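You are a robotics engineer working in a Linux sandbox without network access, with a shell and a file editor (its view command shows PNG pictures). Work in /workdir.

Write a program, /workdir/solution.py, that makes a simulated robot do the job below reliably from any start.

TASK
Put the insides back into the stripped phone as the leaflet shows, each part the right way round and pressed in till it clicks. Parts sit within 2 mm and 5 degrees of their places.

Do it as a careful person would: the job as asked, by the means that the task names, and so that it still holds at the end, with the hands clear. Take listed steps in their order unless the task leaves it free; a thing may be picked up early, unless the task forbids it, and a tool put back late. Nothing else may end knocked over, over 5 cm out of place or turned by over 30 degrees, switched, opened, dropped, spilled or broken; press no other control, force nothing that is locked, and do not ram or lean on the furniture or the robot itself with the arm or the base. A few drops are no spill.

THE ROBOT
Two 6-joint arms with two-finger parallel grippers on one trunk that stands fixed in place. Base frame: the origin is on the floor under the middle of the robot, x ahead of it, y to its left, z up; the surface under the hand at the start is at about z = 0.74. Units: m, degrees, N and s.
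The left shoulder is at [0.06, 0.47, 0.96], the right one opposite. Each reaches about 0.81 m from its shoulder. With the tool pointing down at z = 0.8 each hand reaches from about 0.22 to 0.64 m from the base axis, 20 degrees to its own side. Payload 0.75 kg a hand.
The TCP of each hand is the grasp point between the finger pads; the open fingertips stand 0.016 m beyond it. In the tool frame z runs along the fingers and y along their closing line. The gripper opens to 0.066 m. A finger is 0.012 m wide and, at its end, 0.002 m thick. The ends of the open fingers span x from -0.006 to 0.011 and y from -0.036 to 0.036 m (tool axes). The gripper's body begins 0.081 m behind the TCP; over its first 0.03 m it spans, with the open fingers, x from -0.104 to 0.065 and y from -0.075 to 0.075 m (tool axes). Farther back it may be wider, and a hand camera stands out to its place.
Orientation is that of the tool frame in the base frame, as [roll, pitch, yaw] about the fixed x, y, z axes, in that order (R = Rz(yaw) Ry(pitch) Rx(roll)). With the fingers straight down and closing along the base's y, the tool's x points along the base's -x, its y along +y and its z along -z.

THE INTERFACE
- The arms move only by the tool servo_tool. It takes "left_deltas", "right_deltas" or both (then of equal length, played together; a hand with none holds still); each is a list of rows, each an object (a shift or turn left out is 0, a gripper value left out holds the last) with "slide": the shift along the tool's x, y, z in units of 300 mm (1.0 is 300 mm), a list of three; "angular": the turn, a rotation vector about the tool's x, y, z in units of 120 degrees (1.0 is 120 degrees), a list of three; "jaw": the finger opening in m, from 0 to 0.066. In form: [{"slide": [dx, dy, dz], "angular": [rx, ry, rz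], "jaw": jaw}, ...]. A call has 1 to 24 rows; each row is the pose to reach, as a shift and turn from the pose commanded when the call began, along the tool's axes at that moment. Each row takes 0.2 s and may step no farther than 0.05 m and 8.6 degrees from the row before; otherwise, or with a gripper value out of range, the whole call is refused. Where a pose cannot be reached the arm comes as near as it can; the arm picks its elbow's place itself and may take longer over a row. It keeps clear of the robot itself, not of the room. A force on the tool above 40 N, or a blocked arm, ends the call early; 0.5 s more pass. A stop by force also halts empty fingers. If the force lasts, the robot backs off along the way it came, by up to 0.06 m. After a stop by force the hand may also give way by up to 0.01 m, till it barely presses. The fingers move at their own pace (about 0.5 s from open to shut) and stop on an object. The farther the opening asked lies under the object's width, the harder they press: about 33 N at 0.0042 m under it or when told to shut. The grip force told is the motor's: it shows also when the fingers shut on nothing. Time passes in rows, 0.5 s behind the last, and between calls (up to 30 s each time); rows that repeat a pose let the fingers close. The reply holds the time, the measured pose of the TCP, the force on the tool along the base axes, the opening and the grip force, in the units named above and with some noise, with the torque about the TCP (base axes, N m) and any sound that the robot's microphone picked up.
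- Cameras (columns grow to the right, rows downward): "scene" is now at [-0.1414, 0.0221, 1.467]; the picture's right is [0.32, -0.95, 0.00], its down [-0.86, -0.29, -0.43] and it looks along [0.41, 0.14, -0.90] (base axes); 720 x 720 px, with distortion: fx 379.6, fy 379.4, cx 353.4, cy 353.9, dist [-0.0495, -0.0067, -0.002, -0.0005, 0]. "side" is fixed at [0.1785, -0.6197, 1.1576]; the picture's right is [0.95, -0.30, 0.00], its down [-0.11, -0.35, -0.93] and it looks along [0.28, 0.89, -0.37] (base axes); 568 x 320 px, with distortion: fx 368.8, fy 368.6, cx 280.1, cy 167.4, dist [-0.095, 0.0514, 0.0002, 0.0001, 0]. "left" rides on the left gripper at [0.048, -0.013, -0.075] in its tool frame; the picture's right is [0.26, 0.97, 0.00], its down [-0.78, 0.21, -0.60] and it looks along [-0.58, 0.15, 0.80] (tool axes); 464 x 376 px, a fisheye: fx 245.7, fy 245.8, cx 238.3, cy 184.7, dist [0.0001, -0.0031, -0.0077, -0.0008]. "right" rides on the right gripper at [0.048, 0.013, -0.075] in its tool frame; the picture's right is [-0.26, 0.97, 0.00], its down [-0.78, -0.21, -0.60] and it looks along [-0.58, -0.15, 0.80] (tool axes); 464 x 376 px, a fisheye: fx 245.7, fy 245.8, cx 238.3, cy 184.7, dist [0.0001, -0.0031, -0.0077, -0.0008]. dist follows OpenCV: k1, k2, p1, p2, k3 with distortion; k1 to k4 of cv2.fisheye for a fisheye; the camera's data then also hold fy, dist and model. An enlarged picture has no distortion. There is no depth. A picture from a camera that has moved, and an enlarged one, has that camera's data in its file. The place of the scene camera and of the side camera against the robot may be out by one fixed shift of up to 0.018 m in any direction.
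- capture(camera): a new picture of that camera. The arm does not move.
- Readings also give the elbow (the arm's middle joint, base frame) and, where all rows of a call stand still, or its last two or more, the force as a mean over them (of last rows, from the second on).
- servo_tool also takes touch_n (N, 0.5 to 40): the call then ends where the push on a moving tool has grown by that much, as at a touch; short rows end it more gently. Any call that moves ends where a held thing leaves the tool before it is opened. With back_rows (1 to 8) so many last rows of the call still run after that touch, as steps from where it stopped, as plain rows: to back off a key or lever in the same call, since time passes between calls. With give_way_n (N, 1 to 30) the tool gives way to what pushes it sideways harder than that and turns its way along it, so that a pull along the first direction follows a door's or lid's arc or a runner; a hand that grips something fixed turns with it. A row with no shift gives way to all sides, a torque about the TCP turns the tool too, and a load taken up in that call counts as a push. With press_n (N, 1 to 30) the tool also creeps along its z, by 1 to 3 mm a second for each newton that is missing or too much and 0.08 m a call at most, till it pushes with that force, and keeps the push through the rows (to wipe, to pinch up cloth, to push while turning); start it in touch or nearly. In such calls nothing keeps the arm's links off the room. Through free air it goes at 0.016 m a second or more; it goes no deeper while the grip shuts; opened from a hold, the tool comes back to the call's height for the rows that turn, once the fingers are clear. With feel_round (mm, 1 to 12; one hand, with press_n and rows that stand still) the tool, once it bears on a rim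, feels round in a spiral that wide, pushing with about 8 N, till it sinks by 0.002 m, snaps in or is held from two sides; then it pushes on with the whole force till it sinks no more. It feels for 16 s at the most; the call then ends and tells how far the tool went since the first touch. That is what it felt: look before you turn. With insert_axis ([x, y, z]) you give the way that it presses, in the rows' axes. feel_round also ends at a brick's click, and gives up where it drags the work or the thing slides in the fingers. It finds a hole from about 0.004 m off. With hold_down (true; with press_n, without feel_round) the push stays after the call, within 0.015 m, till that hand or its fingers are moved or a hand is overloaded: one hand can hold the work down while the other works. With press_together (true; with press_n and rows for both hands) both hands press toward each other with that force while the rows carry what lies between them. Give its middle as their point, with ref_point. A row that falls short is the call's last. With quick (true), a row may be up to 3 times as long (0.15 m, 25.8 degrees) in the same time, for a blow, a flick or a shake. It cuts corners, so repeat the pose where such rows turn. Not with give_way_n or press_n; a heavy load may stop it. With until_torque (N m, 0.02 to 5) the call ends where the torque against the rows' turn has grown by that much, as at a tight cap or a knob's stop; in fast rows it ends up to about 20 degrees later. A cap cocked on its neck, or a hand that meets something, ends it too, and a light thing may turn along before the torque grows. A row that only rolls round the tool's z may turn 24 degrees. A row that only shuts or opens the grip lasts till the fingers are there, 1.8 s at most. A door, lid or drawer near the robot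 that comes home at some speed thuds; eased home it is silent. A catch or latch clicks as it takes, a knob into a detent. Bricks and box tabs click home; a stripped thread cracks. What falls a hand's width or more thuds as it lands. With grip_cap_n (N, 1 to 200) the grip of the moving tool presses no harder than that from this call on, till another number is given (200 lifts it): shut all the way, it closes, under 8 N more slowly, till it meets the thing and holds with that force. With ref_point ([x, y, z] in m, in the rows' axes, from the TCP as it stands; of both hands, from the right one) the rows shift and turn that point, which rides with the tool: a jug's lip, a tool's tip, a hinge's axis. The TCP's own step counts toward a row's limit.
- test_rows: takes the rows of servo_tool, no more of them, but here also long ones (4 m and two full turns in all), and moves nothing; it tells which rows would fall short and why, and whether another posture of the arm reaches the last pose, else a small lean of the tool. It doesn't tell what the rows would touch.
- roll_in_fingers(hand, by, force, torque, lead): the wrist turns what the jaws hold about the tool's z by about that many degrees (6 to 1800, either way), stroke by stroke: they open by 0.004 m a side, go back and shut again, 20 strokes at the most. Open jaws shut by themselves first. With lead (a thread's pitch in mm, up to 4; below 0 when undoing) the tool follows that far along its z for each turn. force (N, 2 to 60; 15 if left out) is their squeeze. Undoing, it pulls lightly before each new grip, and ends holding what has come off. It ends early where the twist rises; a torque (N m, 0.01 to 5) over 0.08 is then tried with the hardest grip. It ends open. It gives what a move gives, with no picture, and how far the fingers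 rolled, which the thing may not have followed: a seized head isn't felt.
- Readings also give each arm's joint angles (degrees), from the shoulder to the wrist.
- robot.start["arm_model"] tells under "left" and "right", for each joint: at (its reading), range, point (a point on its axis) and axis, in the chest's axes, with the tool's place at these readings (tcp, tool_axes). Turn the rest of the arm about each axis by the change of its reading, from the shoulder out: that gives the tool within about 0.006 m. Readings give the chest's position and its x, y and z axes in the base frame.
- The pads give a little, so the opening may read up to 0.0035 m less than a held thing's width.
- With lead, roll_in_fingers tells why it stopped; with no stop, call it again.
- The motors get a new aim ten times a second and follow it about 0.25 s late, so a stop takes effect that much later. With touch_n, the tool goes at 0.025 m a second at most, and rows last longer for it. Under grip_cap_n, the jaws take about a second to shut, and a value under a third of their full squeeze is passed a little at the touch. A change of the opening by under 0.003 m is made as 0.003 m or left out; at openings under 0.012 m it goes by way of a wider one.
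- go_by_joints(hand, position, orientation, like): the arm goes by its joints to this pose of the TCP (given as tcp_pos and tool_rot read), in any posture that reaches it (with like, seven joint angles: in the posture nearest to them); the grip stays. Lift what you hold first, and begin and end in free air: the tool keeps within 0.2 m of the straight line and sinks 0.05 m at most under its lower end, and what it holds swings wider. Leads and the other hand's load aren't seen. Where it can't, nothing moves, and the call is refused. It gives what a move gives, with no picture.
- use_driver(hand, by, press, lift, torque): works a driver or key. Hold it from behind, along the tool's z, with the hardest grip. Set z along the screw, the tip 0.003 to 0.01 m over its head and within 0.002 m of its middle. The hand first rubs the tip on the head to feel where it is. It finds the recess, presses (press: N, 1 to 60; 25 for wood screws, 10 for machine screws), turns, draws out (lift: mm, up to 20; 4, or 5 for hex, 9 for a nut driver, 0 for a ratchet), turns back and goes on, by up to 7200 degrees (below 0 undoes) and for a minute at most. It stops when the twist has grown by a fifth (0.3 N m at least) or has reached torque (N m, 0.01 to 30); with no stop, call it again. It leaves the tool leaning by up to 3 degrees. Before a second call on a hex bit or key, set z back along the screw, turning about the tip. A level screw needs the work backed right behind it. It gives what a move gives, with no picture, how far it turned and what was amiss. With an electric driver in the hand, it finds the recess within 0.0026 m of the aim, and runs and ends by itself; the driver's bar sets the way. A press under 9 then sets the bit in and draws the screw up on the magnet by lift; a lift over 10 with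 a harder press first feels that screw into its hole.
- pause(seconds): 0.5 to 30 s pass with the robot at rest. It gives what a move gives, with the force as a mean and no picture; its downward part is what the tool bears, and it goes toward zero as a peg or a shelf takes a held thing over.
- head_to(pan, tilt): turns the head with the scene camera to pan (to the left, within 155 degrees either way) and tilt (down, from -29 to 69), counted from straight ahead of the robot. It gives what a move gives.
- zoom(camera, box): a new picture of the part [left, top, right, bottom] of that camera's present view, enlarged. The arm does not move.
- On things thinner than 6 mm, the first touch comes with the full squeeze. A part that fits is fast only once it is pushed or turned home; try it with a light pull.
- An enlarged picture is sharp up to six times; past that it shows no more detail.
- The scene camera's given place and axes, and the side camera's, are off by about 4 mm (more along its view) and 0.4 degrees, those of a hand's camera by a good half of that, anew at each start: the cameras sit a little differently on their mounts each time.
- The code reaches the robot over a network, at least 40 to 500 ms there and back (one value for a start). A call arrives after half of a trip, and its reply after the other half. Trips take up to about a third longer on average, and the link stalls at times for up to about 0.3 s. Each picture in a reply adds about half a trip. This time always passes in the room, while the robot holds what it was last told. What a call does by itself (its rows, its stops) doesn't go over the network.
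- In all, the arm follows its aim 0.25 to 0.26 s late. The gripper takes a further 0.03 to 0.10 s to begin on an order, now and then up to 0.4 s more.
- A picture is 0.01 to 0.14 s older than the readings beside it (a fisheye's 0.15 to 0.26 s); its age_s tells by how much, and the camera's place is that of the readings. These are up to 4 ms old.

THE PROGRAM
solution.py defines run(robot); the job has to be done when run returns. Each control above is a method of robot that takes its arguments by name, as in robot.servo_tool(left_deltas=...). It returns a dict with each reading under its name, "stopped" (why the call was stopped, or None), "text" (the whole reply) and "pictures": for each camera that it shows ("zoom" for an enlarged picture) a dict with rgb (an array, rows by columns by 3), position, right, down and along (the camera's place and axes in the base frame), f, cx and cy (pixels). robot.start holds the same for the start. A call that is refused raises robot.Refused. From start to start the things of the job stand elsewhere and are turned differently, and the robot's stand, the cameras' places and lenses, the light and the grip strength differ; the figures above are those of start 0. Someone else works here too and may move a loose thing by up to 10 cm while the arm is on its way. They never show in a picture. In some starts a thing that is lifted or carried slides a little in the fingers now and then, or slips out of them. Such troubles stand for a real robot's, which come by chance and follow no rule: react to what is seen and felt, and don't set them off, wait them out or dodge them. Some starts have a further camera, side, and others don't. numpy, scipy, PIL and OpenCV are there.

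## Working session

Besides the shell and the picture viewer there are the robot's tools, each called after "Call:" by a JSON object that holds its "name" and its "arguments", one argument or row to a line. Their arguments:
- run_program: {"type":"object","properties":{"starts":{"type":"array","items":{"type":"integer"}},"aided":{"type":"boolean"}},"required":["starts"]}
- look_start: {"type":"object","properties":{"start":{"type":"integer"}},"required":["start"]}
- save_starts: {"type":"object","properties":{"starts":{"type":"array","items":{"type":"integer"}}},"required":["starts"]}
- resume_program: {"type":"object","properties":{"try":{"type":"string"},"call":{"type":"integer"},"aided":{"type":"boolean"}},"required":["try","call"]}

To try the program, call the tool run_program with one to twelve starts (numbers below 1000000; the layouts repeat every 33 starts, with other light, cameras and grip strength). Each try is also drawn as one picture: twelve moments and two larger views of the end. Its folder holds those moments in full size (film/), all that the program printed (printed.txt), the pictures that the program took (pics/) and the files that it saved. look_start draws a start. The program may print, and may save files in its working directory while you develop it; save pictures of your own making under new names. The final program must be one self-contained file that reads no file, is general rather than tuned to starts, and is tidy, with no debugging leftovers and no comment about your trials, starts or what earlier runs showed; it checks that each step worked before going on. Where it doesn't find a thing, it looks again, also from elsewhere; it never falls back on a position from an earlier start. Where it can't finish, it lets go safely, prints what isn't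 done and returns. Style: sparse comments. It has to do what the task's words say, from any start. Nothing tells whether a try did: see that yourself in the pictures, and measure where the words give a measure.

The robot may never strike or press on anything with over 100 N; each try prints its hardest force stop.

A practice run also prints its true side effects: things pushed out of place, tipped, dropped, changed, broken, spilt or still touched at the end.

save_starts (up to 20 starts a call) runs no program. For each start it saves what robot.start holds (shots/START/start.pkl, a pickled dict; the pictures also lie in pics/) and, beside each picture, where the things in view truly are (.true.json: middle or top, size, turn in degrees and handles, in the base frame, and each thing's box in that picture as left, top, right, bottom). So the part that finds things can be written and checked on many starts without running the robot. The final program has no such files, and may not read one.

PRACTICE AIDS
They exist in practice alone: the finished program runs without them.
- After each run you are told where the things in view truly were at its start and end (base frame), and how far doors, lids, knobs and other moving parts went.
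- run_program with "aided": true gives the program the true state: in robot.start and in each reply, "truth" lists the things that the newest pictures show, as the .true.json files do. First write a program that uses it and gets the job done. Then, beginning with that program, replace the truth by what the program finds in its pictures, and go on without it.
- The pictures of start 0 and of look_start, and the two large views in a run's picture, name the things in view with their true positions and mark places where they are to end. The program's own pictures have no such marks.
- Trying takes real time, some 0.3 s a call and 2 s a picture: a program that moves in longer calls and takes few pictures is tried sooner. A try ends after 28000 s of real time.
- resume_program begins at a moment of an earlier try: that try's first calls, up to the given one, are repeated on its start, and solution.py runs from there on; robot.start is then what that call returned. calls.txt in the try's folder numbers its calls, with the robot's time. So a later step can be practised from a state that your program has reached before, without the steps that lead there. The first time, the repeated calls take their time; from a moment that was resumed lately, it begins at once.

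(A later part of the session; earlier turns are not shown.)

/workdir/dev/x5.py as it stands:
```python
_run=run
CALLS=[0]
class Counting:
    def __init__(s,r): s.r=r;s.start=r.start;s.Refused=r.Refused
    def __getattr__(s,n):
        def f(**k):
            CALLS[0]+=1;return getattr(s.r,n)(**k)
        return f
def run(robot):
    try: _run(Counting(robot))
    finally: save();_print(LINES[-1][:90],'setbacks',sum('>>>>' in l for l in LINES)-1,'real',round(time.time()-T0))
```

Call:
{"name": "run_program", "arguments": {
  "starts": [67,73,77,82,93,98,91,85,78,70]
}}

```text
start 67: the program ran to its end; ended at 2114 s after 1946 calls; force stops 0; side effects: none; picture: runs/052_start67/film.png
truly, at the start (base frame, m): main board middle [0.544, 0.185, 0.758], turned -97.0 degrees; charging board middle [0.553, -0.139, 0.758], turned -97.0 degrees; earpiece middle [0.554, 0.271, 0.758], turned -97.0 degrees; main camera middle [0.463, 0.186, 0.759], turned -97.0 degrees; wide camera middle [0.474, 0.275, 0.759], turned -97.0 degrees; zoom camera middle [0.469, 0.231, 0.759], turned -7.0 degrees; loudspeaker middle [0.473, -0.131, 0.758], turned -97.0 degrees; vibration motor middle [0.467, -0.176, 0.758], turned -7.0 degrees; phone battery middle [0.543, -0.212, 0.758], turned -97.0 degrees; board shield middle [0.623, 0.175, 0.757], turned -97.0 degrees; speaker cover middle [0.462, -0.22, 0.757], turned -97.0 degrees; charging coil middle [0.632, 0.245, 0.757], turned -97.0 degrees; stripped phone frame middle [0.531, 0.013, 0.767], turned -96.0 degrees; long parts rest middle [0.548, 0.221, 0.749], turned -97.0 degrees; short parts rest middle [0.512, -0.182, 0.749], turned -97.0 degrees; green slim plug middle [0.473, -0.369, 0.747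], turned -96.0 degrees
truly, at the end (base frame, m): main board middle [0.527, 0.059, 0.768], turned -96.0 degrees; charging board middle [0.525, -0.054, 0.768], turned -96.0 degrees; earpiece middle [0.539, 0.081, 0.768], turned -96.0 degrees; front camera middle [0.517, 0.083, 0.768], turned -96.0 degrees; main camera middle [0.563, 0.075, 0.769], turned -96.0 degrees; wide camera middle [0.561, 0.059, 0.769], turned -96.0 degrees; zoom camera middle [0.559, 0.045, 0.769], turned -98.0 degrees; loudspeaker middle [0.511, -0.038, 0.768], turned -96.0 degrees; vibration motor middle [0.545, -0.042, 0.768], turned -96.0 degrees; phone battery middle [0.531, 0.003, 0.768], turned -96.0 degrees; board shield middle [0.527, 0.059, 0.77], turned -96.0 degrees; speaker cover middle [0.526, -0.046, 0.77], turned -96.0 degrees; charging coil middle [0.531, 0.003, 0.771], turned -96.0 degrees; green lead middle [0.359, -0.402, 0.745]; yellow lead middle [0.345, -0.547, 0.745]; green wide plug middle [0.465, -0.458, 0.747], turned -96.0 degrees
>>>> All parts have clicked in. setbacks 0 real 1330

start 73: the program ran to its end; ended at 1341 s after 1371 calls; force stops 0; side effects: none; picture: runs/052_start73/film.png
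truly, at the start (base frame, m): main board middle [0.488, 0.351, 0.758], turned -79.0 degrees; charging board middle [0.513, 0.03, 0.758], turned -97.0 degrees; earpiece middle [0.472, 0.435, 0.759], turned -79.0 degrees; front camera middle [0.479, 0.4, 0.759], turned -79.0 degrees; main camera middle [0.411, 0.327, 0.76], turned -79.0 degrees; wide camera middle [0.394, 0.415, 0.76], turned -79.0 degrees; zoom camera middle [0.403, 0.371, 0.76], turned 11.0 degrees; loudspeaker middle [0.433, 0.037, 0.758], turned -97.0 degrees; vibration motor middle [0.427, -0.007, 0.758], turned -7.0 degrees; phone battery middle [0.503, -0.044, 0.758], turned -97.0 degrees; board shield middle [0.567, 0.365, 0.757], turned -79.0 degrees; speaker cover middle [0.421, -0.051, 0.757], turned -97.0 degrees; charging coil middle [0.554, 0.434, 0.757], turned -79.0 degrees; short parts rest middle [0.472, -0.013, 0.75], turned -97.0 degrees; stripped phone frame middle [0.512, 0.183, 0.767], turned -88.0 degrees; green slim plug middle [0.508, -0.202, 0.747], turned -88.0 degrees
truly, at the end (base frame, m): main board middle [0.5, 0.228, 0.768], turned -88.0 degrees; charging board middle [0.514, 0.117, 0.768], turned -88.0 degrees; earpiece middle [0.51, 0.252, 0.769], turned -85.0 degrees; front camera middle [0.487, 0.251, 0.769], turned -88.0 degrees; main camera middle [0.533, 0.249, 0.77], turned -88.0 degrees; wide camera middle [0.534, 0.233, 0.77], turned -86.0 degrees; zoom camera middle [0.535, 0.219, 0.77], turned -88.0 degrees; loudspeaker middle [0.499, 0.13, 0.768], turned -88.0 degrees; vibration motor middle [0.533, 0.131, 0.768], turned -88.0 degrees; phone battery middle [0.512, 0.174, 0.768], turned -88.0 degrees; board shield middle [0.5, 0.228, 0.771], turned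 -88.0 degrees; speaker cover middle [0.514, 0.124, 0.771], turned -88.0 degrees; charging coil middle [0.512, 0.174, 0.772], turned -88.0 degrees; yellow lead middle [0.406, -0.397, 0.745]; long parts rest middle [0.481, 0.386, 0.75], turned -79.0 degrees; yellow wide plug middle [0.519, -0.437, 0.748], turned -88.0 degrees
>>>> All parts have clicked in. setbacks 0 real 901

start 77: the program ran to its end; ended at 1290 s after 1542 calls; force stops 0; side effects: none; picture: runs/052_start77/film.png
truly, at the start (base frame, m): main board middle [0.41, 0.245, 0.747], turned -98.0 degrees; charging board middle [0.468, -0.09, 0.747], turned -84.0 degrees; earpiece middle [0.423, 0.33, 0.747], turned -98.0 degrees; front camera middle [0.418, 0.294, 0.748], turned -98.0 degrees; main camera middle [0.33, 0.247, 0.749], turned -98.0 degrees; wide camera middle [0.343, 0.336, 0.748], turned -98.0 degrees; zoom camera middle [0.336, 0.292, 0.748], turned -8.0 degrees; loudspeaker middle [0.389, -0.101, 0.747], turned -84.0 degrees; vibration motor middle [0.394, -0.146, 0.747], turned 6.0 degrees; phone battery middle [0.476, -0.163, 0.747], turned -84.0 degrees; board shield middle [0.49, 0.234, 0.746], turned -98.0 degrees; speaker cover middle [0.399, -0.19, 0.746], turned -84.0 degrees; charging coil middle [0.5, 0.303, 0.746], turned -98.0 degrees; long parts rest middle [0.416, 0.281, 0.739], turned -98.0 degrees; stripped phone frame middle [0.436, 0.076, 0.756], turned -90.0 degrees; short parts rest middle [0.439, -0.141, 0.739], turned -84.0 degrees
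truly, at the end (base frame, m): main board middle [0.425, 0.121, 0.757], turned -90.0 degrees; charging board middle [0.435, 0.009, 0.757], turned -89.0 degrees; earpiece middle [0.435, 0.145, 0.757], turned -90.0 degrees; front camera middle [0.412, 0.145, 0.758], turned -89.0 degrees; main camera middle [0.459, 0.142, 0.759], turned -90.0 degrees; wide camera middle [0.459, 0.126, 0.758], turned -89.0 degrees; zoom camera middle [0.459, 0.111, 0.758], turned -89.0 degrees; loudspeaker middle [0.42, 0.023, 0.757], turned -90.0 degrees; vibration motor middle [0.454, 0.024, 0.757], turned -90.0 degrees; phone battery middle [0.435, 0.067, 0.757], turned -89.0 degrees; board shield middle [0.425, 0.121, 0.76], turned -89.0 degrees; speaker cover middle [0.435, 0.017, 0.76], turned -89.0 degrees; charging coil middle [0.435, 0.067, 0.76], turned -89.0 degrees; yellow lead middle [0.31, -0.5, 0.734]; yellow slim plug middle [0.42, -0.454, 0.736], turned -90.0 degrees; green wide plug middle [0.421, -0.399, 0.737], turned -90.0 degrees
>>>> All parts have clicked in. setbacks 0 real 879

start 82: the program ran to its end; ended at 1146 s after 1456 calls; force stops 0; side effects: none; picture: runs/052_start82/film.png
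truly, at the start (base frame, m): main board middle [0.386, 0.285, 0.766], turned -88.0 degrees; charging board middle [0.413, -0.047, 0.766], turned -101.0 degrees; earpiece middle [0.384, 0.371, 0.766], turned -88.0 degrees; front camera middle [0.385, 0.335, 0.766], turned -88.0 degrees; main camera middle [0.306, 0.274, 0.767], turned -88.0 degrees; wide camera middle [0.304, 0.364, 0.767], turned -88.0 degrees; zoom camera middle [0.305, 0.319, 0.767], turned 2.0 degrees; loudspeaker middle [0.334, -0.035, 0.766], turned -101.0 degrees; vibration motor middle [0.325, -0.08, 0.766], turned -11.0 degrees; phone battery middle [0.399, -0.12, 0.766], turned -101.0 degrees; board shield middle [0.466, 0.287, 0.765], turned -88.0 degrees; speaker cover middle [0.317, -0.123, 0.765], turned -101.0 degrees; charging coil middle [0.464, 0.357, 0.765], turned -88.0 degrees; yellow wide plug middle [0.402, -0.502, 0.755], turned -90.0 degrees; yellow slim plug middle [0.401, -0.412, 0.755], turned -90.0 degrees; docked phone middle [0.537, -0.457, 0.785], turned -90.0 degrees
truly, at the end (base frame, m): main board middle [0.409, 0.163, 0.776], turned -90.0 degrees; charging board middle [0.419, 0.051, 0.776], turned -90.0 degrees; earpiece middle [0.419, 0.187, 0.776], turned -91.0 degrees; front camera middle [0.396, 0.187, 0.776], turned -90.0 degrees; main camera middle [0.443, 0.183, 0.777], turned -89.0 degrees; wide camera middle [0.443, 0.167, 0.777], turned -89.0 degrees; zoom camera middle [0.443, 0.153, 0.777], turned -90.0 degrees; loudspeaker middle [0.404, 0.065, 0.776], turned -90.0 degrees; vibration motor middle [0.438, 0.065, 0.776], turned -90.0 degrees; phone battery middle [0.418, 0.109, 0.776], turned -90.0 degrees; board shield middle [0.409, 0.163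, 0.778], turned -89.0 degrees; speaker cover middle [0.419, 0.059, 0.778], turned -90.0 degrees; charging coil middle [0.418, 0.109, 0.779], turned -90.0 degrees; yellow lead middle [0.291, -0.458, 0.753]; yellow wide plug middle [0.402, -0.502, 0.755], turned -90.0 degrees; yellow slim plug middle [0.401, -0.412, 0.755], turned -90.0 degrees
>>>> All parts have clicked in. setbacks 1 real 821

start 93: the program ran to its end; ended at 2891 s after 2455 calls; force stops 0; side effects: none; picture: runs/052_start93/film.png
truly, at the start (base frame, m): main board middle [0.579, 0.276, 0.749], turned -87.0 degrees; charging board middle [0.598, -0.045, 0.749], turned -99.0 degrees; earpiece middle [0.574, 0.362, 0.749], turned -87.0 degrees; front camera middle [0.576, 0.326, 0.75], turned -87.0 degrees; main camera middle [0.5, 0.263, 0.751], turned -87.0 degrees; wide camera middle [0.494, 0.352, 0.75], turned -87.0 degrees; zoom camera middle [0.497, 0.308, 0.75], turned 3.0 degrees; loudspeaker middle [0.518, -0.036, 0.749], turned -99.0 degrees; vibration motor middle [0.511, -0.08, 0.749], turned -9.0 degrees; phone battery middle [0.587, -0.118, 0.749], turned -99.0 degrees; board shield middle [0.659, 0.281, 0.748], turned -87.0 degrees; speaker cover middle [0.505, -0.124, 0.748], turned -99.0 degrees; charging coil middle [0.655, 0.351, 0.748], turned -87.0 degrees; short parts rest middle [0.556, -0.087, 0.741], turned -99.0 degrees; stripped phone frame middle [0.604, 0.106, 0.758], turned -88.0 degrees; green lead middle [0.488, -0.328, 0.736]
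truly, at the end (base frame, m): main board middle [0.592, 0.15, 0.759], turned -88.0 degrees; charging board middle [0.605, 0.039, 0.759], turned -89.0 degrees; earpiece middle [0.601, 0.174, 0.76], turned -88.0 degrees; front camera middle [0.578, 0.173, 0.76], turned -89.0 degrees; main camera middle [0.625, 0.171, 0.761], turned -88.0 degrees; wide camera middle [0.626, 0.155, 0.761], turned -87.0 degrees; zoom camera middle [0.626, 0.141, 0.761], turned -88.0 degrees; loudspeaker middle [0.59, 0.052, 0.759], turned -88.0 degrees; vibration motor middle [0.623, 0.053, 0.759], turned -88.0 degrees; phone battery middle [0.603, 0.096, 0.759], turned -88.0 degrees; board shield middle [0.592, 0.15, 0.762], turned -88.0 degrees; speaker cover middle [0.605, 0.046, 0.762], turned -89.0 degrees; charging coil middle [0.603, 0.096, 0.762], turned -88.0 degrees; yellow lead middle [0.492, -0.473, 0.736]; green lead middle [0.488, -0.328, 0.736]; yellow slim plug middle [0.601, -0.425, 0.738], turned -88.0 degrees
>>>> All parts have clicked in. setbacks 6 real 1779

start 98: the program ran to its end; ended at 992 s after 1236 calls; force stops 0; side effects: none; picture: runs/052_start98/film.png
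truly, at the start (base frame, m): main board middle [0.365, 0.31, 0.762], turned -92.0 degrees; charging board middle [0.358, -0.03, 0.762], turned -94.0 degrees; earpiece middle [0.368, 0.396, 0.763], turned -92.0 degrees; front camera middle [0.366, 0.36, 0.763], turned -92.0 degrees; main camera middle [0.285, 0.304, 0.764], turned -92.0 degrees; wide camera middle [0.287, 0.394, 0.764], turned -92.0 degrees; zoom camera middle [0.286, 0.349, 0.764], turned -2.0 degrees; loudspeaker middle [0.278, -0.028, 0.762], turned -94.0 degrees; vibration motor middle [0.274, -0.072, 0.762], turned -4.0 degrees; phone battery middle [0.352, -0.104, 0.763], turned -94.0 degrees; board shield middle [0.445, 0.307, 0.761], turned -92.0 degrees; speaker cover middle [0.271, -0.116, 0.761], turned -94.0 degrees; charging coil middle [0.447, 0.377, 0.761], turned -92.0 degrees; short parts rest middle [0.319, -0.076, 0.754], turned -94.0 degrees; stripped phone frame middle [0.4, 0.125, 0.771], turned -90.0 degrees; long parts rest middle [0.366, 0.346, 0.754], turned -92.0 degrees
truly, at the end (base frame, m): main board middle [0.39, 0.17, 0.773], turned -90.0 degrees; charging board middle [0.399, 0.058, 0.773], turned -90.0 degrees; earpiece middle [0.4, 0.194, 0.773], turned -91.0 degrees; front camera middle [0.377, 0.194, 0.773], turned -89.0 degrees; main camera middle [0.424, 0.19, 0.774], turned -90.0 degrees; wide camera middle [0.424, 0.174, 0.774], turned -89.0 degrees; zoom camera middle [0.424, 0.159, 0.774], turned -90.0 degrees; loudspeaker middle [0.384, 0.072, 0.773], turned -90.0 degrees; vibration motor middle [0.418, 0.072, 0.773], turned -90.0 degrees; phone battery middle [0.399, 0.116, 0.773], turned -90.0 degrees; board shield middle [0.39, 0.17, 0.775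], turned -90.0 degrees; speaker cover middle [0.399, 0.066, 0.775], turned -90.0 degrees; charging coil middle [0.399, 0.116, 0.776], turned -90.0 degrees; yellow wide plug middle [0.378, -0.495, 0.752], turned -90.0 degrees; yellow lead middle [0.267, -0.45, 0.75]; yellow slim plug middle [0.377, -0.405, 0.752], turned -90.0 degrees
>>>> All parts have clicked in. setbacks 0 real 713

start 91: the program ran to its end; ended at 1409 s after 1658 calls; force stops 0; side effects: none; picture: runs/052_start91/film.png
truly, at the start (base frame, m): main board middle [0.54, 0.229, 0.751], turned -89.0 degrees; charging board middle [0.512, -0.113, 0.751], turned -94.0 degrees; earpiece middle [0.539, 0.315, 0.751], turned -89.0 degrees; main camera middle [0.46, 0.219, 0.752], turned -89.0 degrees; wide camera middle [0.459, 0.309, 0.752], turned -89.0 degrees; zoom camera middle [0.46, 0.264, 0.752], turned 1.0 degrees; loudspeaker middle [0.432, -0.11, 0.751], turned -94.0 degrees; vibration motor middle [0.428, -0.155, 0.751], turned -4.0 degrees; phone battery middle [0.506, -0.187, 0.751], turned -94.0 degrees; board shield middle [0.62, 0.23, 0.75], turned -89.0 degrees; speaker cover middle [0.425, -0.199, 0.75], turned -94.0 degrees; charging coil middle [0.619, 0.3, 0.75], turned -89.0 degrees; long parts rest middle [0.54, 0.265, 0.742], turned -89.0 degrees; short parts rest middle [0.473, -0.158, 0.742], turned -94.0 degrees; stripped phone frame middle [0.532, 0.061, 0.76], turned -94.0 degrees
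truly, at the end (base frame, m): main board middle [0.525, 0.106, 0.761], turned -94.0 degrees; charging board middle [0.526, -0.006, 0.761], turned -94.0 degrees; earpiece middle [0.538, 0.129, 0.761], turned -95.0 degrees; front camera middle [0.515, 0.131, 0.761], turned -95.0 degrees; main camera middle [0.561, 0.124, 0.762], turned -95.0 degrees; wide camera middle [0.559, 0.108, 0.762], turned -95.0 degrees; zoom camera middle [0.558, 0.093, 0.762], turned -94.0 degrees; loudspeaker middle [0.512, 0.009, 0.761], turned -94.0 degrees; vibration motor middle [0.546, 0.006, 0.761], turned -94.0 degrees; phone battery middle [0.531, 0.051, 0.761], turned -94.0 degrees; board shield middle [0.525, 0.106, 0.763], turned -95.0 degrees; speaker cover middle [0.527, 0.001, 0.763], turned -94.0 degrees; charging coil middle [0.531, 0.051, 0.764], turned -94.0 degrees; yellow lead middle [0.358, -0.502, 0.738]; green lead middle [0.37, -0.357, 0.738]; yellow slim plug middle [0.472, -0.466, 0.74], turned -94.0 degrees
>>>> All parts have clicked in. setbacks 0 real 969

start 85: the program ran to its end; ended at 1222 s after 1562 calls; force stops 0; side effects: none; picture: runs/052_start85/film.png
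truly, at the start (base frame, m): main board middle [0.446, 0.241, 0.766], turned -93.0 degrees; charging board middle [0.509, -0.103, 0.766], turned -96.0 degrees; earpiece middle [0.45, 0.326, 0.767], turned -93.0 degrees; front camera middle [0.448, 0.29, 0.767], turned -93.0 degrees; main camera middle [0.366, 0.236, 0.768], turned -93.0 degrees; wide camera middle [0.37, 0.325, 0.768], turned -93.0 degrees; zoom camera middle [0.368, 0.28, 0.768], turned -3.0 degrees; loudspeaker middle [0.429, -0.097, 0.766], turned -96.0 degrees; vibration motor middle [0.424, -0.142, 0.766], turned -6.0 degrees; phone battery middle [0.501, -0.176, 0.767], turned -96.0 degrees; board shield middle [0.526, 0.237, 0.765], turned -93.0 degrees; speaker cover middle [0.419, -0.186, 0.765], turned -96.0 degrees; charging coil middle [0.529, 0.306, 0.765], turned -93.0 degrees; stripped phone frame middle [0.458, 0.066, 0.775], turned -91.0 degrees; short parts rest middle [0.469, -0.147, 0.758], turned -96.0 degrees; long parts rest middle [0.448, 0.276, 0.758], turned -93.0 degrees
truly, at the end (base frame, m): main board middle [0.449, 0.111, 0.776], turned -91.0 degrees; charging board middle [0.456, -0.002, 0.776], turned -92.0 degrees; earpiece middle [0.46, 0.134, 0.777], turned -92.0 degrees; front camera middle [0.437, 0.134, 0.777], turned -92.0 degrees; main camera middle [0.483, 0.13, 0.778], turned -91.0 degrees; wide camera middle [0.483, 0.114, 0.778], turned -91.0 degrees; zoom camera middle [0.482, 0.099, 0.778], turned -91.0 degrees; loudspeaker middle [0.441, 0.013, 0.776], turned -91.0 degrees; vibration motor middle [0.475, 0.012, 0.776], turned -91.0 degrees; phone battery middle [0.457, 0.056, 0.777], turned -91.0 degrees; board shield middle [0.449, 0.111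, 0.779], turned -91.0 degrees; speaker cover middle [0.456, 0.006, 0.779], turned -91.0 degrees; charging coil middle [0.457, 0.056, 0.78], turned -91.0 degrees; yellow lead middle [0.317, -0.507, 0.754]; yellow slim plug middle [0.428, -0.464, 0.755], turned -91.0 degrees; green lead middle [0.32, -0.361, 0.754]
>>>> All parts have clicked in. setbacks 2 real 864

start 78: the program ran to its end; ended at 707 s after 461 calls; force stops 0; side effects: none; picture: runs/052_start78/film.png
truly, at the start (base frame, m): main board middle [0.394, 0.291, 0.765], turned -85.0 degrees; charging board middle [0.466, -0.045, 0.765], turned -92.0 degrees; earpiece middle [0.387, 0.376, 0.766], turned -85.0 degrees; front camera middle [0.39, 0.341, 0.766], turned -85.0 degrees; main camera middle [0.315, 0.275, 0.767], turned -85.0 degrees; wide camera middle [0.308, 0.365, 0.767], turned -85.0 degrees; zoom camera middle [0.312, 0.32, 0.767], turned 5.0 degrees; loudspeaker middle [0.385, -0.045, 0.765], turned -92.0 degrees; vibration motor middle [0.384, -0.09, 0.765], turned -2.0 degrees; phone battery middle [0.463, -0.119, 0.766], turned -92.0 degrees; board shield middle [0.474, 0.297, 0.764], turned -85.0 degrees; speaker cover middle [0.383, -0.134, 0.764], turned -92.0 degrees; charging coil middle [0.468, 0.367, 0.764], turned -85.0 degrees; stripped phone frame middle [0.432, 0.118, 0.774], turned -88.0 degrees; short parts rest middle [0.429, -0.092, 0.757], turned -92.0 degrees; long parts rest middle [0.391, 0.327, 0.757], turned -85.0 degrees
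truly, at the end (base frame, m): main board middle [0.422, 0.163, 0.775], turned -89.0 degrees; charging board middle [0.433, 0.052, 0.775], turned -89.0 degrees; earpiece middle [0.387, 0.377, 0.766], turned -83.0 degrees; front camera middle [0.39, 0.362, 0.76], turned -35.0 degrees; main camera middle [0.315, 0.275, 0.767], turned -85.0 degrees; wide camera middle [0.308, 0.365, 0.767], turned -85.0 degrees; zoom camera middle [0.312, 0.32, 0.767], turned 5.0 degrees; loudspeaker middle [0.385, -0.045, 0.765], turned -92.0 degrees; vibration motor middle [0.384, -0.09, 0.765], turned -2.0 degrees; phone battery middle [0.463, -0.119, 0.766], turned -92.0 degrees; board shield middle [0.474, 0.297, 0.764], turned -85.0 degrees; speaker cover middle [0.383, -0.134, 0.764], turned -92.0 degrees; charging coil middle [0.468, 0.367, 0.764], turned -85.0 degrees; yellow lead middle [0.318, -0.46, 0.753]; yellow wide plug middle [0.43, -0.502, 0.755], turned -88.0 degrees; yellow slim plug middle [0.426, -0.412, 0.755], turned -88.0 degrees
>>>> Not fitted: front camera, earpiece, main camera, wide camera, zoom camera, vibration  setbacks 29 real 800

start 70: the program ran to its end; ended at 2326 s after 1898 calls; force stops 0; side effects: none; picture: runs/052_start70/film.png
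truly, at the start (base frame, m): main board middle [0.504, 0.299, 0.747], turned -83.0 degrees; charging board middle [0.559, -0.038, 0.747], turned -83.0 degrees; earpiece middle [0.493, 0.385, 0.748], turned -83.0 degrees; front camera middle [0.498, 0.349, 0.748], turned -83.0 degrees; main camera middle [0.426, 0.28, 0.749], turned -83.0 degrees; wide camera middle [0.415, 0.37, 0.749], turned -83.0 degrees; zoom camera middle [0.42, 0.325, 0.749], turned 7.0 degrees; loudspeaker middle [0.48, -0.05, 0.747], turned -83.0 degrees; vibration motor middle [0.485, -0.095, 0.747], turned 7.0 degrees; phone battery middle [0.568, -0.111, 0.748], turned -83.0 degrees; board shield middle [0.584, 0.31, 0.746], turned -83.0 degrees; speaker cover middle [0.49, -0.138, 0.746], turned -83.0 degrees; charging coil middle [0.575, 0.379, 0.746], turned -83.0 degrees; stripped phone frame middle [0.533, 0.13, 0.756], turned -85.0 degrees; short parts rest middle [0.53, -0.089, 0.739], turned -83.0 degrees; long parts rest middle [0.5, 0.335, 0.739], turned -83.0 degrees
truly, at the end (base frame, m): main board middle [0.518, 0.174, 0.757], turned -85.0 degrees; charging board middle [0.538, 0.063, 0.757], turned -86.0 degrees; earpiece middle [0.527, 0.198, 0.758], turned -84.0 degrees; front camera middle [0.504, 0.196, 0.758], turned -86.0 degrees; main camera middle [0.551, 0.197, 0.759], turned -85.0 degrees; wide camera middle [0.552, 0.181, 0.759], turned -85.0 degrees; zoom camera middle [0.553, 0.166, 0.759], turned -85.0 degrees; loudspeaker middle [0.521, 0.076, 0.757], turned -85.0 degrees; vibration motor middle [0.555, 0.079, 0.757], turned -86.0 degrees; phone battery middle [0.533, 0.12, 0.758], turned -85.0 degrees; board shield middle [0.518, 0.174, 0.76],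 turned -85.0 degrees; speaker cover middle [0.537, 0.071, 0.76], turned -85.0 degrees; charging coil middle [0.533, 0.12, 0.761], turned -85.0 degrees; yellow lead middle [0.453, -0.454, 0.735]; green lead middle [0.44, -0.31, 0.735]; long parts rest middle [0.5, 0.335, 0.739], turned -83.0 degrees
>>>> All parts have clicked in. setbacks 1 real 1393
```

```bash
cd /workdir && wc -l src/*.py dev/dbg.py dev/x5.py && cat mk.sh sb.sh sl.sh && ./sb.sh 052
```

```text
   77 src/a_geom.py
   55 src/b_models.py
  212 src/c_vision.py
  118 src/c_wmodels.py
  142 src/d_arm.py
  271 src/e_hand.py
  104 src/f_plan.py
   90 src/f_survey.py
  272 src/g_job.py
   54 dev/dbg.py
   11 dev/x5.py
 1406 total
#!/bin/sh
cd /workdir; for f in src/*.py "$@"; do cat $f; echo; echo; done > solution.py; python3 -m py_compile solution.py
#!/bin/sh
# sb.sh RUNPREFIX : setbacks per start (line number, count, text)
for d in /workdir/runs/$1*; do echo "== $(basename $d) $(grep calib $d/say.txt | awk '{print $2}' | xargs)"; grep -n '>>>>' $d/say.txt | grep -v 'Not fitted\|All parts' | sed 's/>>>> //;s/; the comm.*//' | awk -F: '{n=$1;$1="";if($0==p){c++}else{if(p!="")print f,"x"c,p;p=$0;c=1;f=n}}END{if(p!="")print f,"x"c,p}' | cut -c1-130; done
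#!/bin/sh
# sl.sh RUN A B : lines of say.txt
sed -n "$2,$3p" /workdir/runs/$1/say.txt | grep -v ' h ' | sed 's/  */ /g;s/\[ /[/g;s/ \]/]/g;s/; the comm.*//' | cut -c1-130
== 052_start67 0.94 0.75
== 052_start70 0.87 0.86
345 x1  battery  the fingers aren't round it
== 052_start73 0.88
== 052_start77 0.85 0.83
== 052_start78 0.86 0.87
103 x1  front camera  the grip missed
117 x1  front camera  it isn't where it was
176 x27  front camera  no hand can carry it
== 052_start82 0.86
237 x1  vibration motor  the fingers aren't round it
== 052_start85 0.92 0.9
79 x2  charging board  it has to be taken another way
== 052_start91 0.88 0.91
== 052_start93 0.9 0.89
239 x1  front camera  it doesn't click
245 x1  earpiece  it has to be taken another way
445 x1  battery  it has to be taken another way
455 x3  battery  the fingers aren't round it
== 052_start98 0.9
```

```bash
cd /workdir && cat src/g_job.py
```

```text
# How near the hand has to come, in mm along and degrees about x, y and z.
ROUGH = (1.2, 1.2, 1.2, 1.2, 1.2, 1.5)
TAKE = (0.9, 0.9, 0.4, 0.7, 0.7, 1.2)
LAY = (1, 1, 0.8, 1, 1, 1.5)
FINE = (0.3, 0.3, 0.7, 0.9, 0.9, 0.4)
SCALES = (0.92, 0.96, 1.0, 1.04, 1.09)
TIPPED = [pose(R=rot(angle * np.array(axis))) for angle in (0.3, -0.3, 0.65, -0.65) for axis in ((1, 0, 0), (0, 1, 0))]
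ASTRAY = (6, 30)
NAIL = np.array([5.0, 0, 0])


def straightening(name, W, side):
    """Where to put a fingertip on a part at W, counted from its seat, and how far to draw it."""
    end = side * np.array([0, body(name)[1] / 2 - 3.5, 0])
    spots, off = np.array([end, -end, 0 * end]), inv(seat(name)) @ W
    pinned = norm(off[:2, 3]) < 1
    shifts = (spots - apply(off, spots) + pinned * off[:3, 3])[:, :2]
    k = np.argmax(norm(shifts, axis=1) * (1.15, 1, 0 if name in COVERS else 1.5))
    return apply(off, spots[k])[:2], shifts[k]


class Job(Bench):
    def approach(self, hand, T):
        for other in self.hands:
            if other is not hand:
                self.park(other)
        if not hand.calibrated:
            shoulder = apply(inv(hand.frame), hand.shoulder)
            rest = min((W[:3, 3] for W in (flat(), *self.rests.values())), key=lambda point: norm(point - shoulder))
            hand.jaw(66)
            hand.calibrate([hand.overlooking(rest + (0, y, 0), side, 0) for y, side in ((0, -60), (-50, -90), (-25, 60))])
            for point, side, lean in ((rest, 60, 18), (np.zeros(3), 60, 0), (np.zeros(3), -60, 18)):
                hand.travel(hand.overlooking(point, side, lean))
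                hand.calibrated |= self.bearings(hand)
            if not hand.calibrated:
                raise Setback("the hand's camera finds no landmark")
        hand.travel(T)

    def bearings(self, hand, others=()):
        """Corrects the hand's readings by the nearest of the phone and the rests."""
        hand.local = np.eye(4)
        marks = sorted([(PHONE, flat()), *self.rests.items()], key=lambda mark: norm((mark[1] - hand.place)[:2, 3]))
        for model, W in marks[:2]:
            J, play = hand.slopes(W), spread([0.5, 0.5, 0.1, 0.05, 0.05, 0.3] if model is PHONE else [4, 4, 0.3, 0.1, 0.1, 1])
            unsure = np.sqrt(np.diag(J @ (hand.doubt + PLAY) @ J.T + play))
            fit = sight(hand, model, W, 4 + 2.5 * unsure[:2].max(), others=[*self.others(), *others],
                        slack=(unsure[2], np.degrees(unsure[3:5].max())), scales=(0.9, 1, 1.1) if unsure[2] > 6 else (1,))
            blur = inv(fit.info / 16 + inv(spread([50, 50, 50, 20, 20, 20])))
            if fit.score > 0.5 and hand.learn(W, fit.pose, blur + play):
                if model is not PHONE and blur[0, 0] + blur[1, 1] < 4:
                    self.rests[model] = levelled(hand.camera @ fit.T, PLATE)
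                return True
        return False

    def fix(self, hand, name, W):
        """The same from close by, by the frame's edges round a part's seat; the part is at W."""
        views = [hand.look(corners(152, 74, RIBS)), hand.look(apply(seat(name), corners(*np.add(body(name)[:2], 30))))]
        fit = sight(hand, FRAME, flat(), 2.5, views, [*self.others(name), (PARTS[name], W)], slack=(1, 0.3))
        if fit.score < 0.45:
            raise Setback("the phone's edges aren't where they should be")
        hand.correct(inv(fit.pose) @ hand.place)

    def inspect(self, hand, name, W, radius, slack=(10, 0.3)):
        """The part's pose; where it isn't as expected, it is sought farther off, turned and tipped."""
        model, others = PARTS[name], self.others(name)
        best = sight(hand, model, W, radius, None, others, scales=SCALES if slack[0] > 2 else (1,), slack=slack)
        for radius, turn, tips, enough in ((6, 20, [np.eye(4)], 0.55), (35, 180, [np.eye(4)], 0.5), (10, 180, TIPPED, 0.47)):
            if best.score < enough:
                views = [hand.look(apply(W, corners(*[1.5 * model.radius + 2 * radius + 8] * 2)))]
                fit = max((sight(hand, model, W @ tip, radius, views, others, scales=SCALES[::2], slack=(10, 10), turn=turn)
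                           for tip in tips), key=score)
                best = fit if fit.score > best.score + 0.05 else best
        if best.score < 0.42:
            self.loose.pop(name, None)
            raise Setback("it isn't where it was")
        self.loose[name] = self.last = best.pose
        return best.pose

    def search(self, name):
        """Looks all over the bench for a part, beginning where it was last: from the head, then from the hands."""
        self.survey()
        tiles = [self.last[:2, 3]] + sorted(TILES, key=lambda tile: norm(tile - self.last[:2, 3]))
        best = 1 if name in self.loose else 0.4
        for close, tile in itertools.product((False, True), tiles):
            if best > 0.55:
                break
            eye = self.hands[int(tile[0] > 80)] if close else self.head
            try:
                if close:
                    self.approach(eye, flat(z=40) @ eye.overlooking(np.r_[tile, MAT], 60, 9))
            except Setback:
                continue
            fit = sight(eye, PARTS[name], flat(*tile, -10), 85, others=self.others(name), turn=180, slack=(10, 10),
                        count=6, scales=(0.93, 1.07) if close else (1,))
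            others = [T for other, T in {**self.loose, **self.seated}.items() if other != name]
            if fit.score > best and (fit.score > 0.55 or not any(near(fit.pose, T, 6, 360) for T in others)):
                self.loose[name], best = fit.pose if tilt_of(fit.pose) > 12 else levelled(fit.pose), fit.score
        return name in self.loose

    def pick(self, name, move):
        hand, planned = move.hand, self.loose[name]
        self.approach(hand, planned @ move.T)
        hand.jaw(move.grasp.span + 10)
        self.bearings(hand)
        W = self.inspect(hand, name, planned, 12)
        if not near(W, planned, 12, 15):
            raise Setback("it has been moved")
        hand.go(flat(z=14) @ W @ move.T)
        hand.settle(flat(z=9) @ W @ move.T, ROUGH)
        W = self.inspect(hand, name, W, 4)
        ground = self.ground(name, W)
        if abs(W[2, 3] - ground) < 3 and tilt_of(W) < 4:
            W = self.inspect(hand, name, along_sight(hand, W, ground), 2, (0.03, 0.3))
        cost, move = move.cost, Move(hand, move.grasp, W, move.target, self.obstacles(name))
        if move.cost > cost + 2:
            raise Setback("it has to be taken another way")
        if move.gap < 6:
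            hand.jaw(move.grasp.span + move.gap)
        if move.grounded:
            tilt = min(15 / move.grasp.span, 0.8)
            hand.settle(flat(z=3) @ W @ move.T, (0.7, 0.7, 1, tilt, tilt, 1))
            hand.feel(6)
        if not move.grounded or not near(hand.place, W @ move.T, 1.5, 2):
            hand.settle(W @ move.T, TAKE)
        W = self.inspect(hand, name, W, 2, (0.03, 0.3))
        if not near(hand.place, W @ move.T, 2.5, 4) or (hand.place - W @ move.T)[2, 3] > 0.7 + 0.6 * move.grounded:
            raise Setback("the fingers aren't round it")
        held = inv(hand.place) @ W
        hand.jaw(0)
        if not hand.holding or not -3 < hand.width - move.grasp.span < 0.7:
            hand.jaw(move.grasp.span + move.gap)
            raise Setback("the grip missed")
        self.move, self.held, hand.load = move, held, apply(held, corners(*body(name)[:2]))
        hand.rise()

    def put(self, name):
        move, hand = self.move, self.move.hand
        on_phone = near(move.target, seat(name), 1, 1)
        close = FINE if on_phone else LAY
        hand.travel(move.goal @ inv(self.held))
        self.bearings(hand, [(PARTS[name], hand.place @ self.held)])
        hand.go(flat(z=10) @ self.release_pose(name))
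        raised, clicks = 0, hand.clicks
        for above, within in [(3, ROUGH)] + 7 * [(0, close)]:
            if hand.settle(flat(z=above + raised) @ self.release_pose(name), within, self.held[:3, 3]):
                raised = max((hand.place - self.release_pose(name))[2, 3] + 0.8 - above, 0)
            self.held = inv(hand.place) @ self.inspect(hand, name, hand.place @ self.held, 2, (0.03, 1))
            if on_phone:
                self.fix(hand, name, hand.place @ self.held)
            error = miss(flat(z=raised) @ self.release_pose(name), hand.place, self.held[:3, 3])
            if np.all(np.abs(error) < 1.3 * np.array(close)) or hand.clicks > clicks:
                break
        self.loose[name] = levelled(hand.place @ self.held, move.target[2, 3] - 1.5)
        span, obstacles = move.grasp.span, self.obstacles(name)
        hand.let_go(span + next((gap for gap in (10, 6) if hand_overlap(hand.place, span, gap + 1, obstacles) < -0.6), LET_GO))
        hand.rise()

    def release_pose(self, name):
        move, held = self.move, self.held
        T = move.hand.attainable(move.goal @ inv(held), held[:3, 3], spare=2)[0]
        lowest = apply(T @ held, corners(*body(name)[:2]))[:, 2].min()
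        fingers = hand_overlap(T, move.grasp.span, LET_GO, self.obstacles(name))
        return flat(z=max(move.target[2, 3] - lowest, fingers + HEADROOM)) @ T

    def pressing_pose(self, name):
        """The hand that best presses a part, and its pose with the fingers' ends on the part's middle."""
        spot, options = flat(z=height(name) + 1) @ seat(name), []
        for hand, yaw in itertools.product(self.hands, range(0, 360, 45)):
            with suppress(Setback):
                T, lean, q = hand.attainable(spot @ flat(yaw=yaw) @ pose(R=rot((0, 0.17, 0))) @ pose(-NAIL), NAIL, 18)
                if hand_overlap(flat(z=0.5) @ T, 0, 0, self.obstacles(name)) < 0 and T[2, 0] < 0:
                    options.append((lean / 10 + strain(q) + np.abs(q - hand.q) @ (3, 1, 1, 0.3, 0.3, 0.3), hand, T))
        if not options:
            raise Setback("no hand can press it")
        return min(options, key=lambda option: option[0])[1:]

    def press(self, name):
        """Pushes a part home; since it would click in askew too, it is first drawn straight if need be."""
        hand, T = self.pressing_pose(name)
        self.approach(hand, T)
        hand.jaw(66)
        self.bearings(hand, [(PARTS[name], self.loose[name])])
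        clicks, pushed, above = hand.clicks, False, 9 + 33 * abs(T[2, 1])
        for attempt in range(8):
            hand.go(flat(z=above + 5) @ T)
            hand.jaw(66)
            hand.settle(flat(z=above) @ T, ROUGH, NAIL)
            W = levelled(self.loose[name], seat(name)[2, 3] + PROUD * (hand.clicks == clicks))
            self.fix(hand, name, W)
            W = self.inspect(hand, name, W, 4, (0.03, 0.3))
            if hand.clicks > clicks:
                return
            if not near(W, seat(name), *ASTRAY):
                raise Setback("it lies beside its seat")
            hand.jaw(0)
            skew = 3.3 if name in COVERS else min(3.3, np.degrees(1.7 / max(body(name))))
            pushed = near(W, seat(name), 1, skew) and not pushed
            if pushed:
                hand.push(T, NAIL)
            else:
                spot, shift = straightening(name, W, (-1) ** attempt)
                hand.drag(flat(*spot) @ T, NAIL, shift)
            hand.rise(hand.place[2, 3] + 6)
        raise Setback("it doesn't click")

    def recover(self, keep):
        """Lifts the hands; unless it is to be kept, what one still holds is set down on the mat."""
        for hand in self.hands:
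            try:
                if len(hand.load) > 1 and not hand.holding:
                    self.last, hand.load = hand.place @ self.held, np.zeros((1, 3))
                    self.loose.pop(self.move.grasp.name, None)
                hand.rise()
                if hand.holding and not keep:
                    spot = pose((25, -120, MAT + 15), hand.place[:3, :3])
                    hand.travel(spot)
                    hand.go(spot)
                    hand.feel()
                    self.last = hand.place @ self.held
                    self.loose.pop(self.move.grasp.name, None)
                    hand.let_go(hand.width + 6)
                    hand.rise()
            except Setback as trouble:
                print(f"{hand.hand} hand: {trouble}")

    def fit(self, name):
        """Works on a part till its click is heard."""
        clicks, failed, pressed, troubles = sum(hand.clicks for hand in self.hands), [], 0, 0
        self.last = self.loose.get(name, flat())
        for _ in range(30):
            try:
                if any(hand.holding for hand in self.hands):
                    self.put(name)
                elif name not in self.loose:
                    if not self.search(name) and not self.search(name):
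                        break
                elif near(self.loose[name], seat(name), *ASTRAY) and pressed < 2:
                    pressed += 1
                    self.press(name)
                else:
                    move, pressed, troubles = self.route(name, failed), 0, 0
                    failed.append((move.hand, move.grasp.yaw))
                    self.pick(name, move)
                    failed.pop()
            except Setback as trouble:
                print(f"{name}: {trouble}")
                troubles += 1
                self.recover(keep=troubles < 3)
            if sum(hand.clicks for hand in self.hands) > clicks:
                self.seated[name] = levelled(self.loose.pop(name, seat(name)), seat(name)[2, 3])
                return True
        return False


def run(robot):
    job = Job(robot)
    try:
        for hand in job.hands:
            job.park(hand)
        job.find_phone()
        job.survey()
        for name in PLACES:
            if not job.fit(name):
                break
    except Setback as trouble:
        print(trouble)
    job.recover(keep=False)
    for hand in job.hands:
        with suppress(Setback):
            job.park(hand)
    missing = [name for name in PLACES if name not in job.seated or not near(job.seated[name], seat(name), 2, 5)]
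    print(f"Not fitted: {', '.join(missing)}." if missing else "All parts have clicked in.")
```

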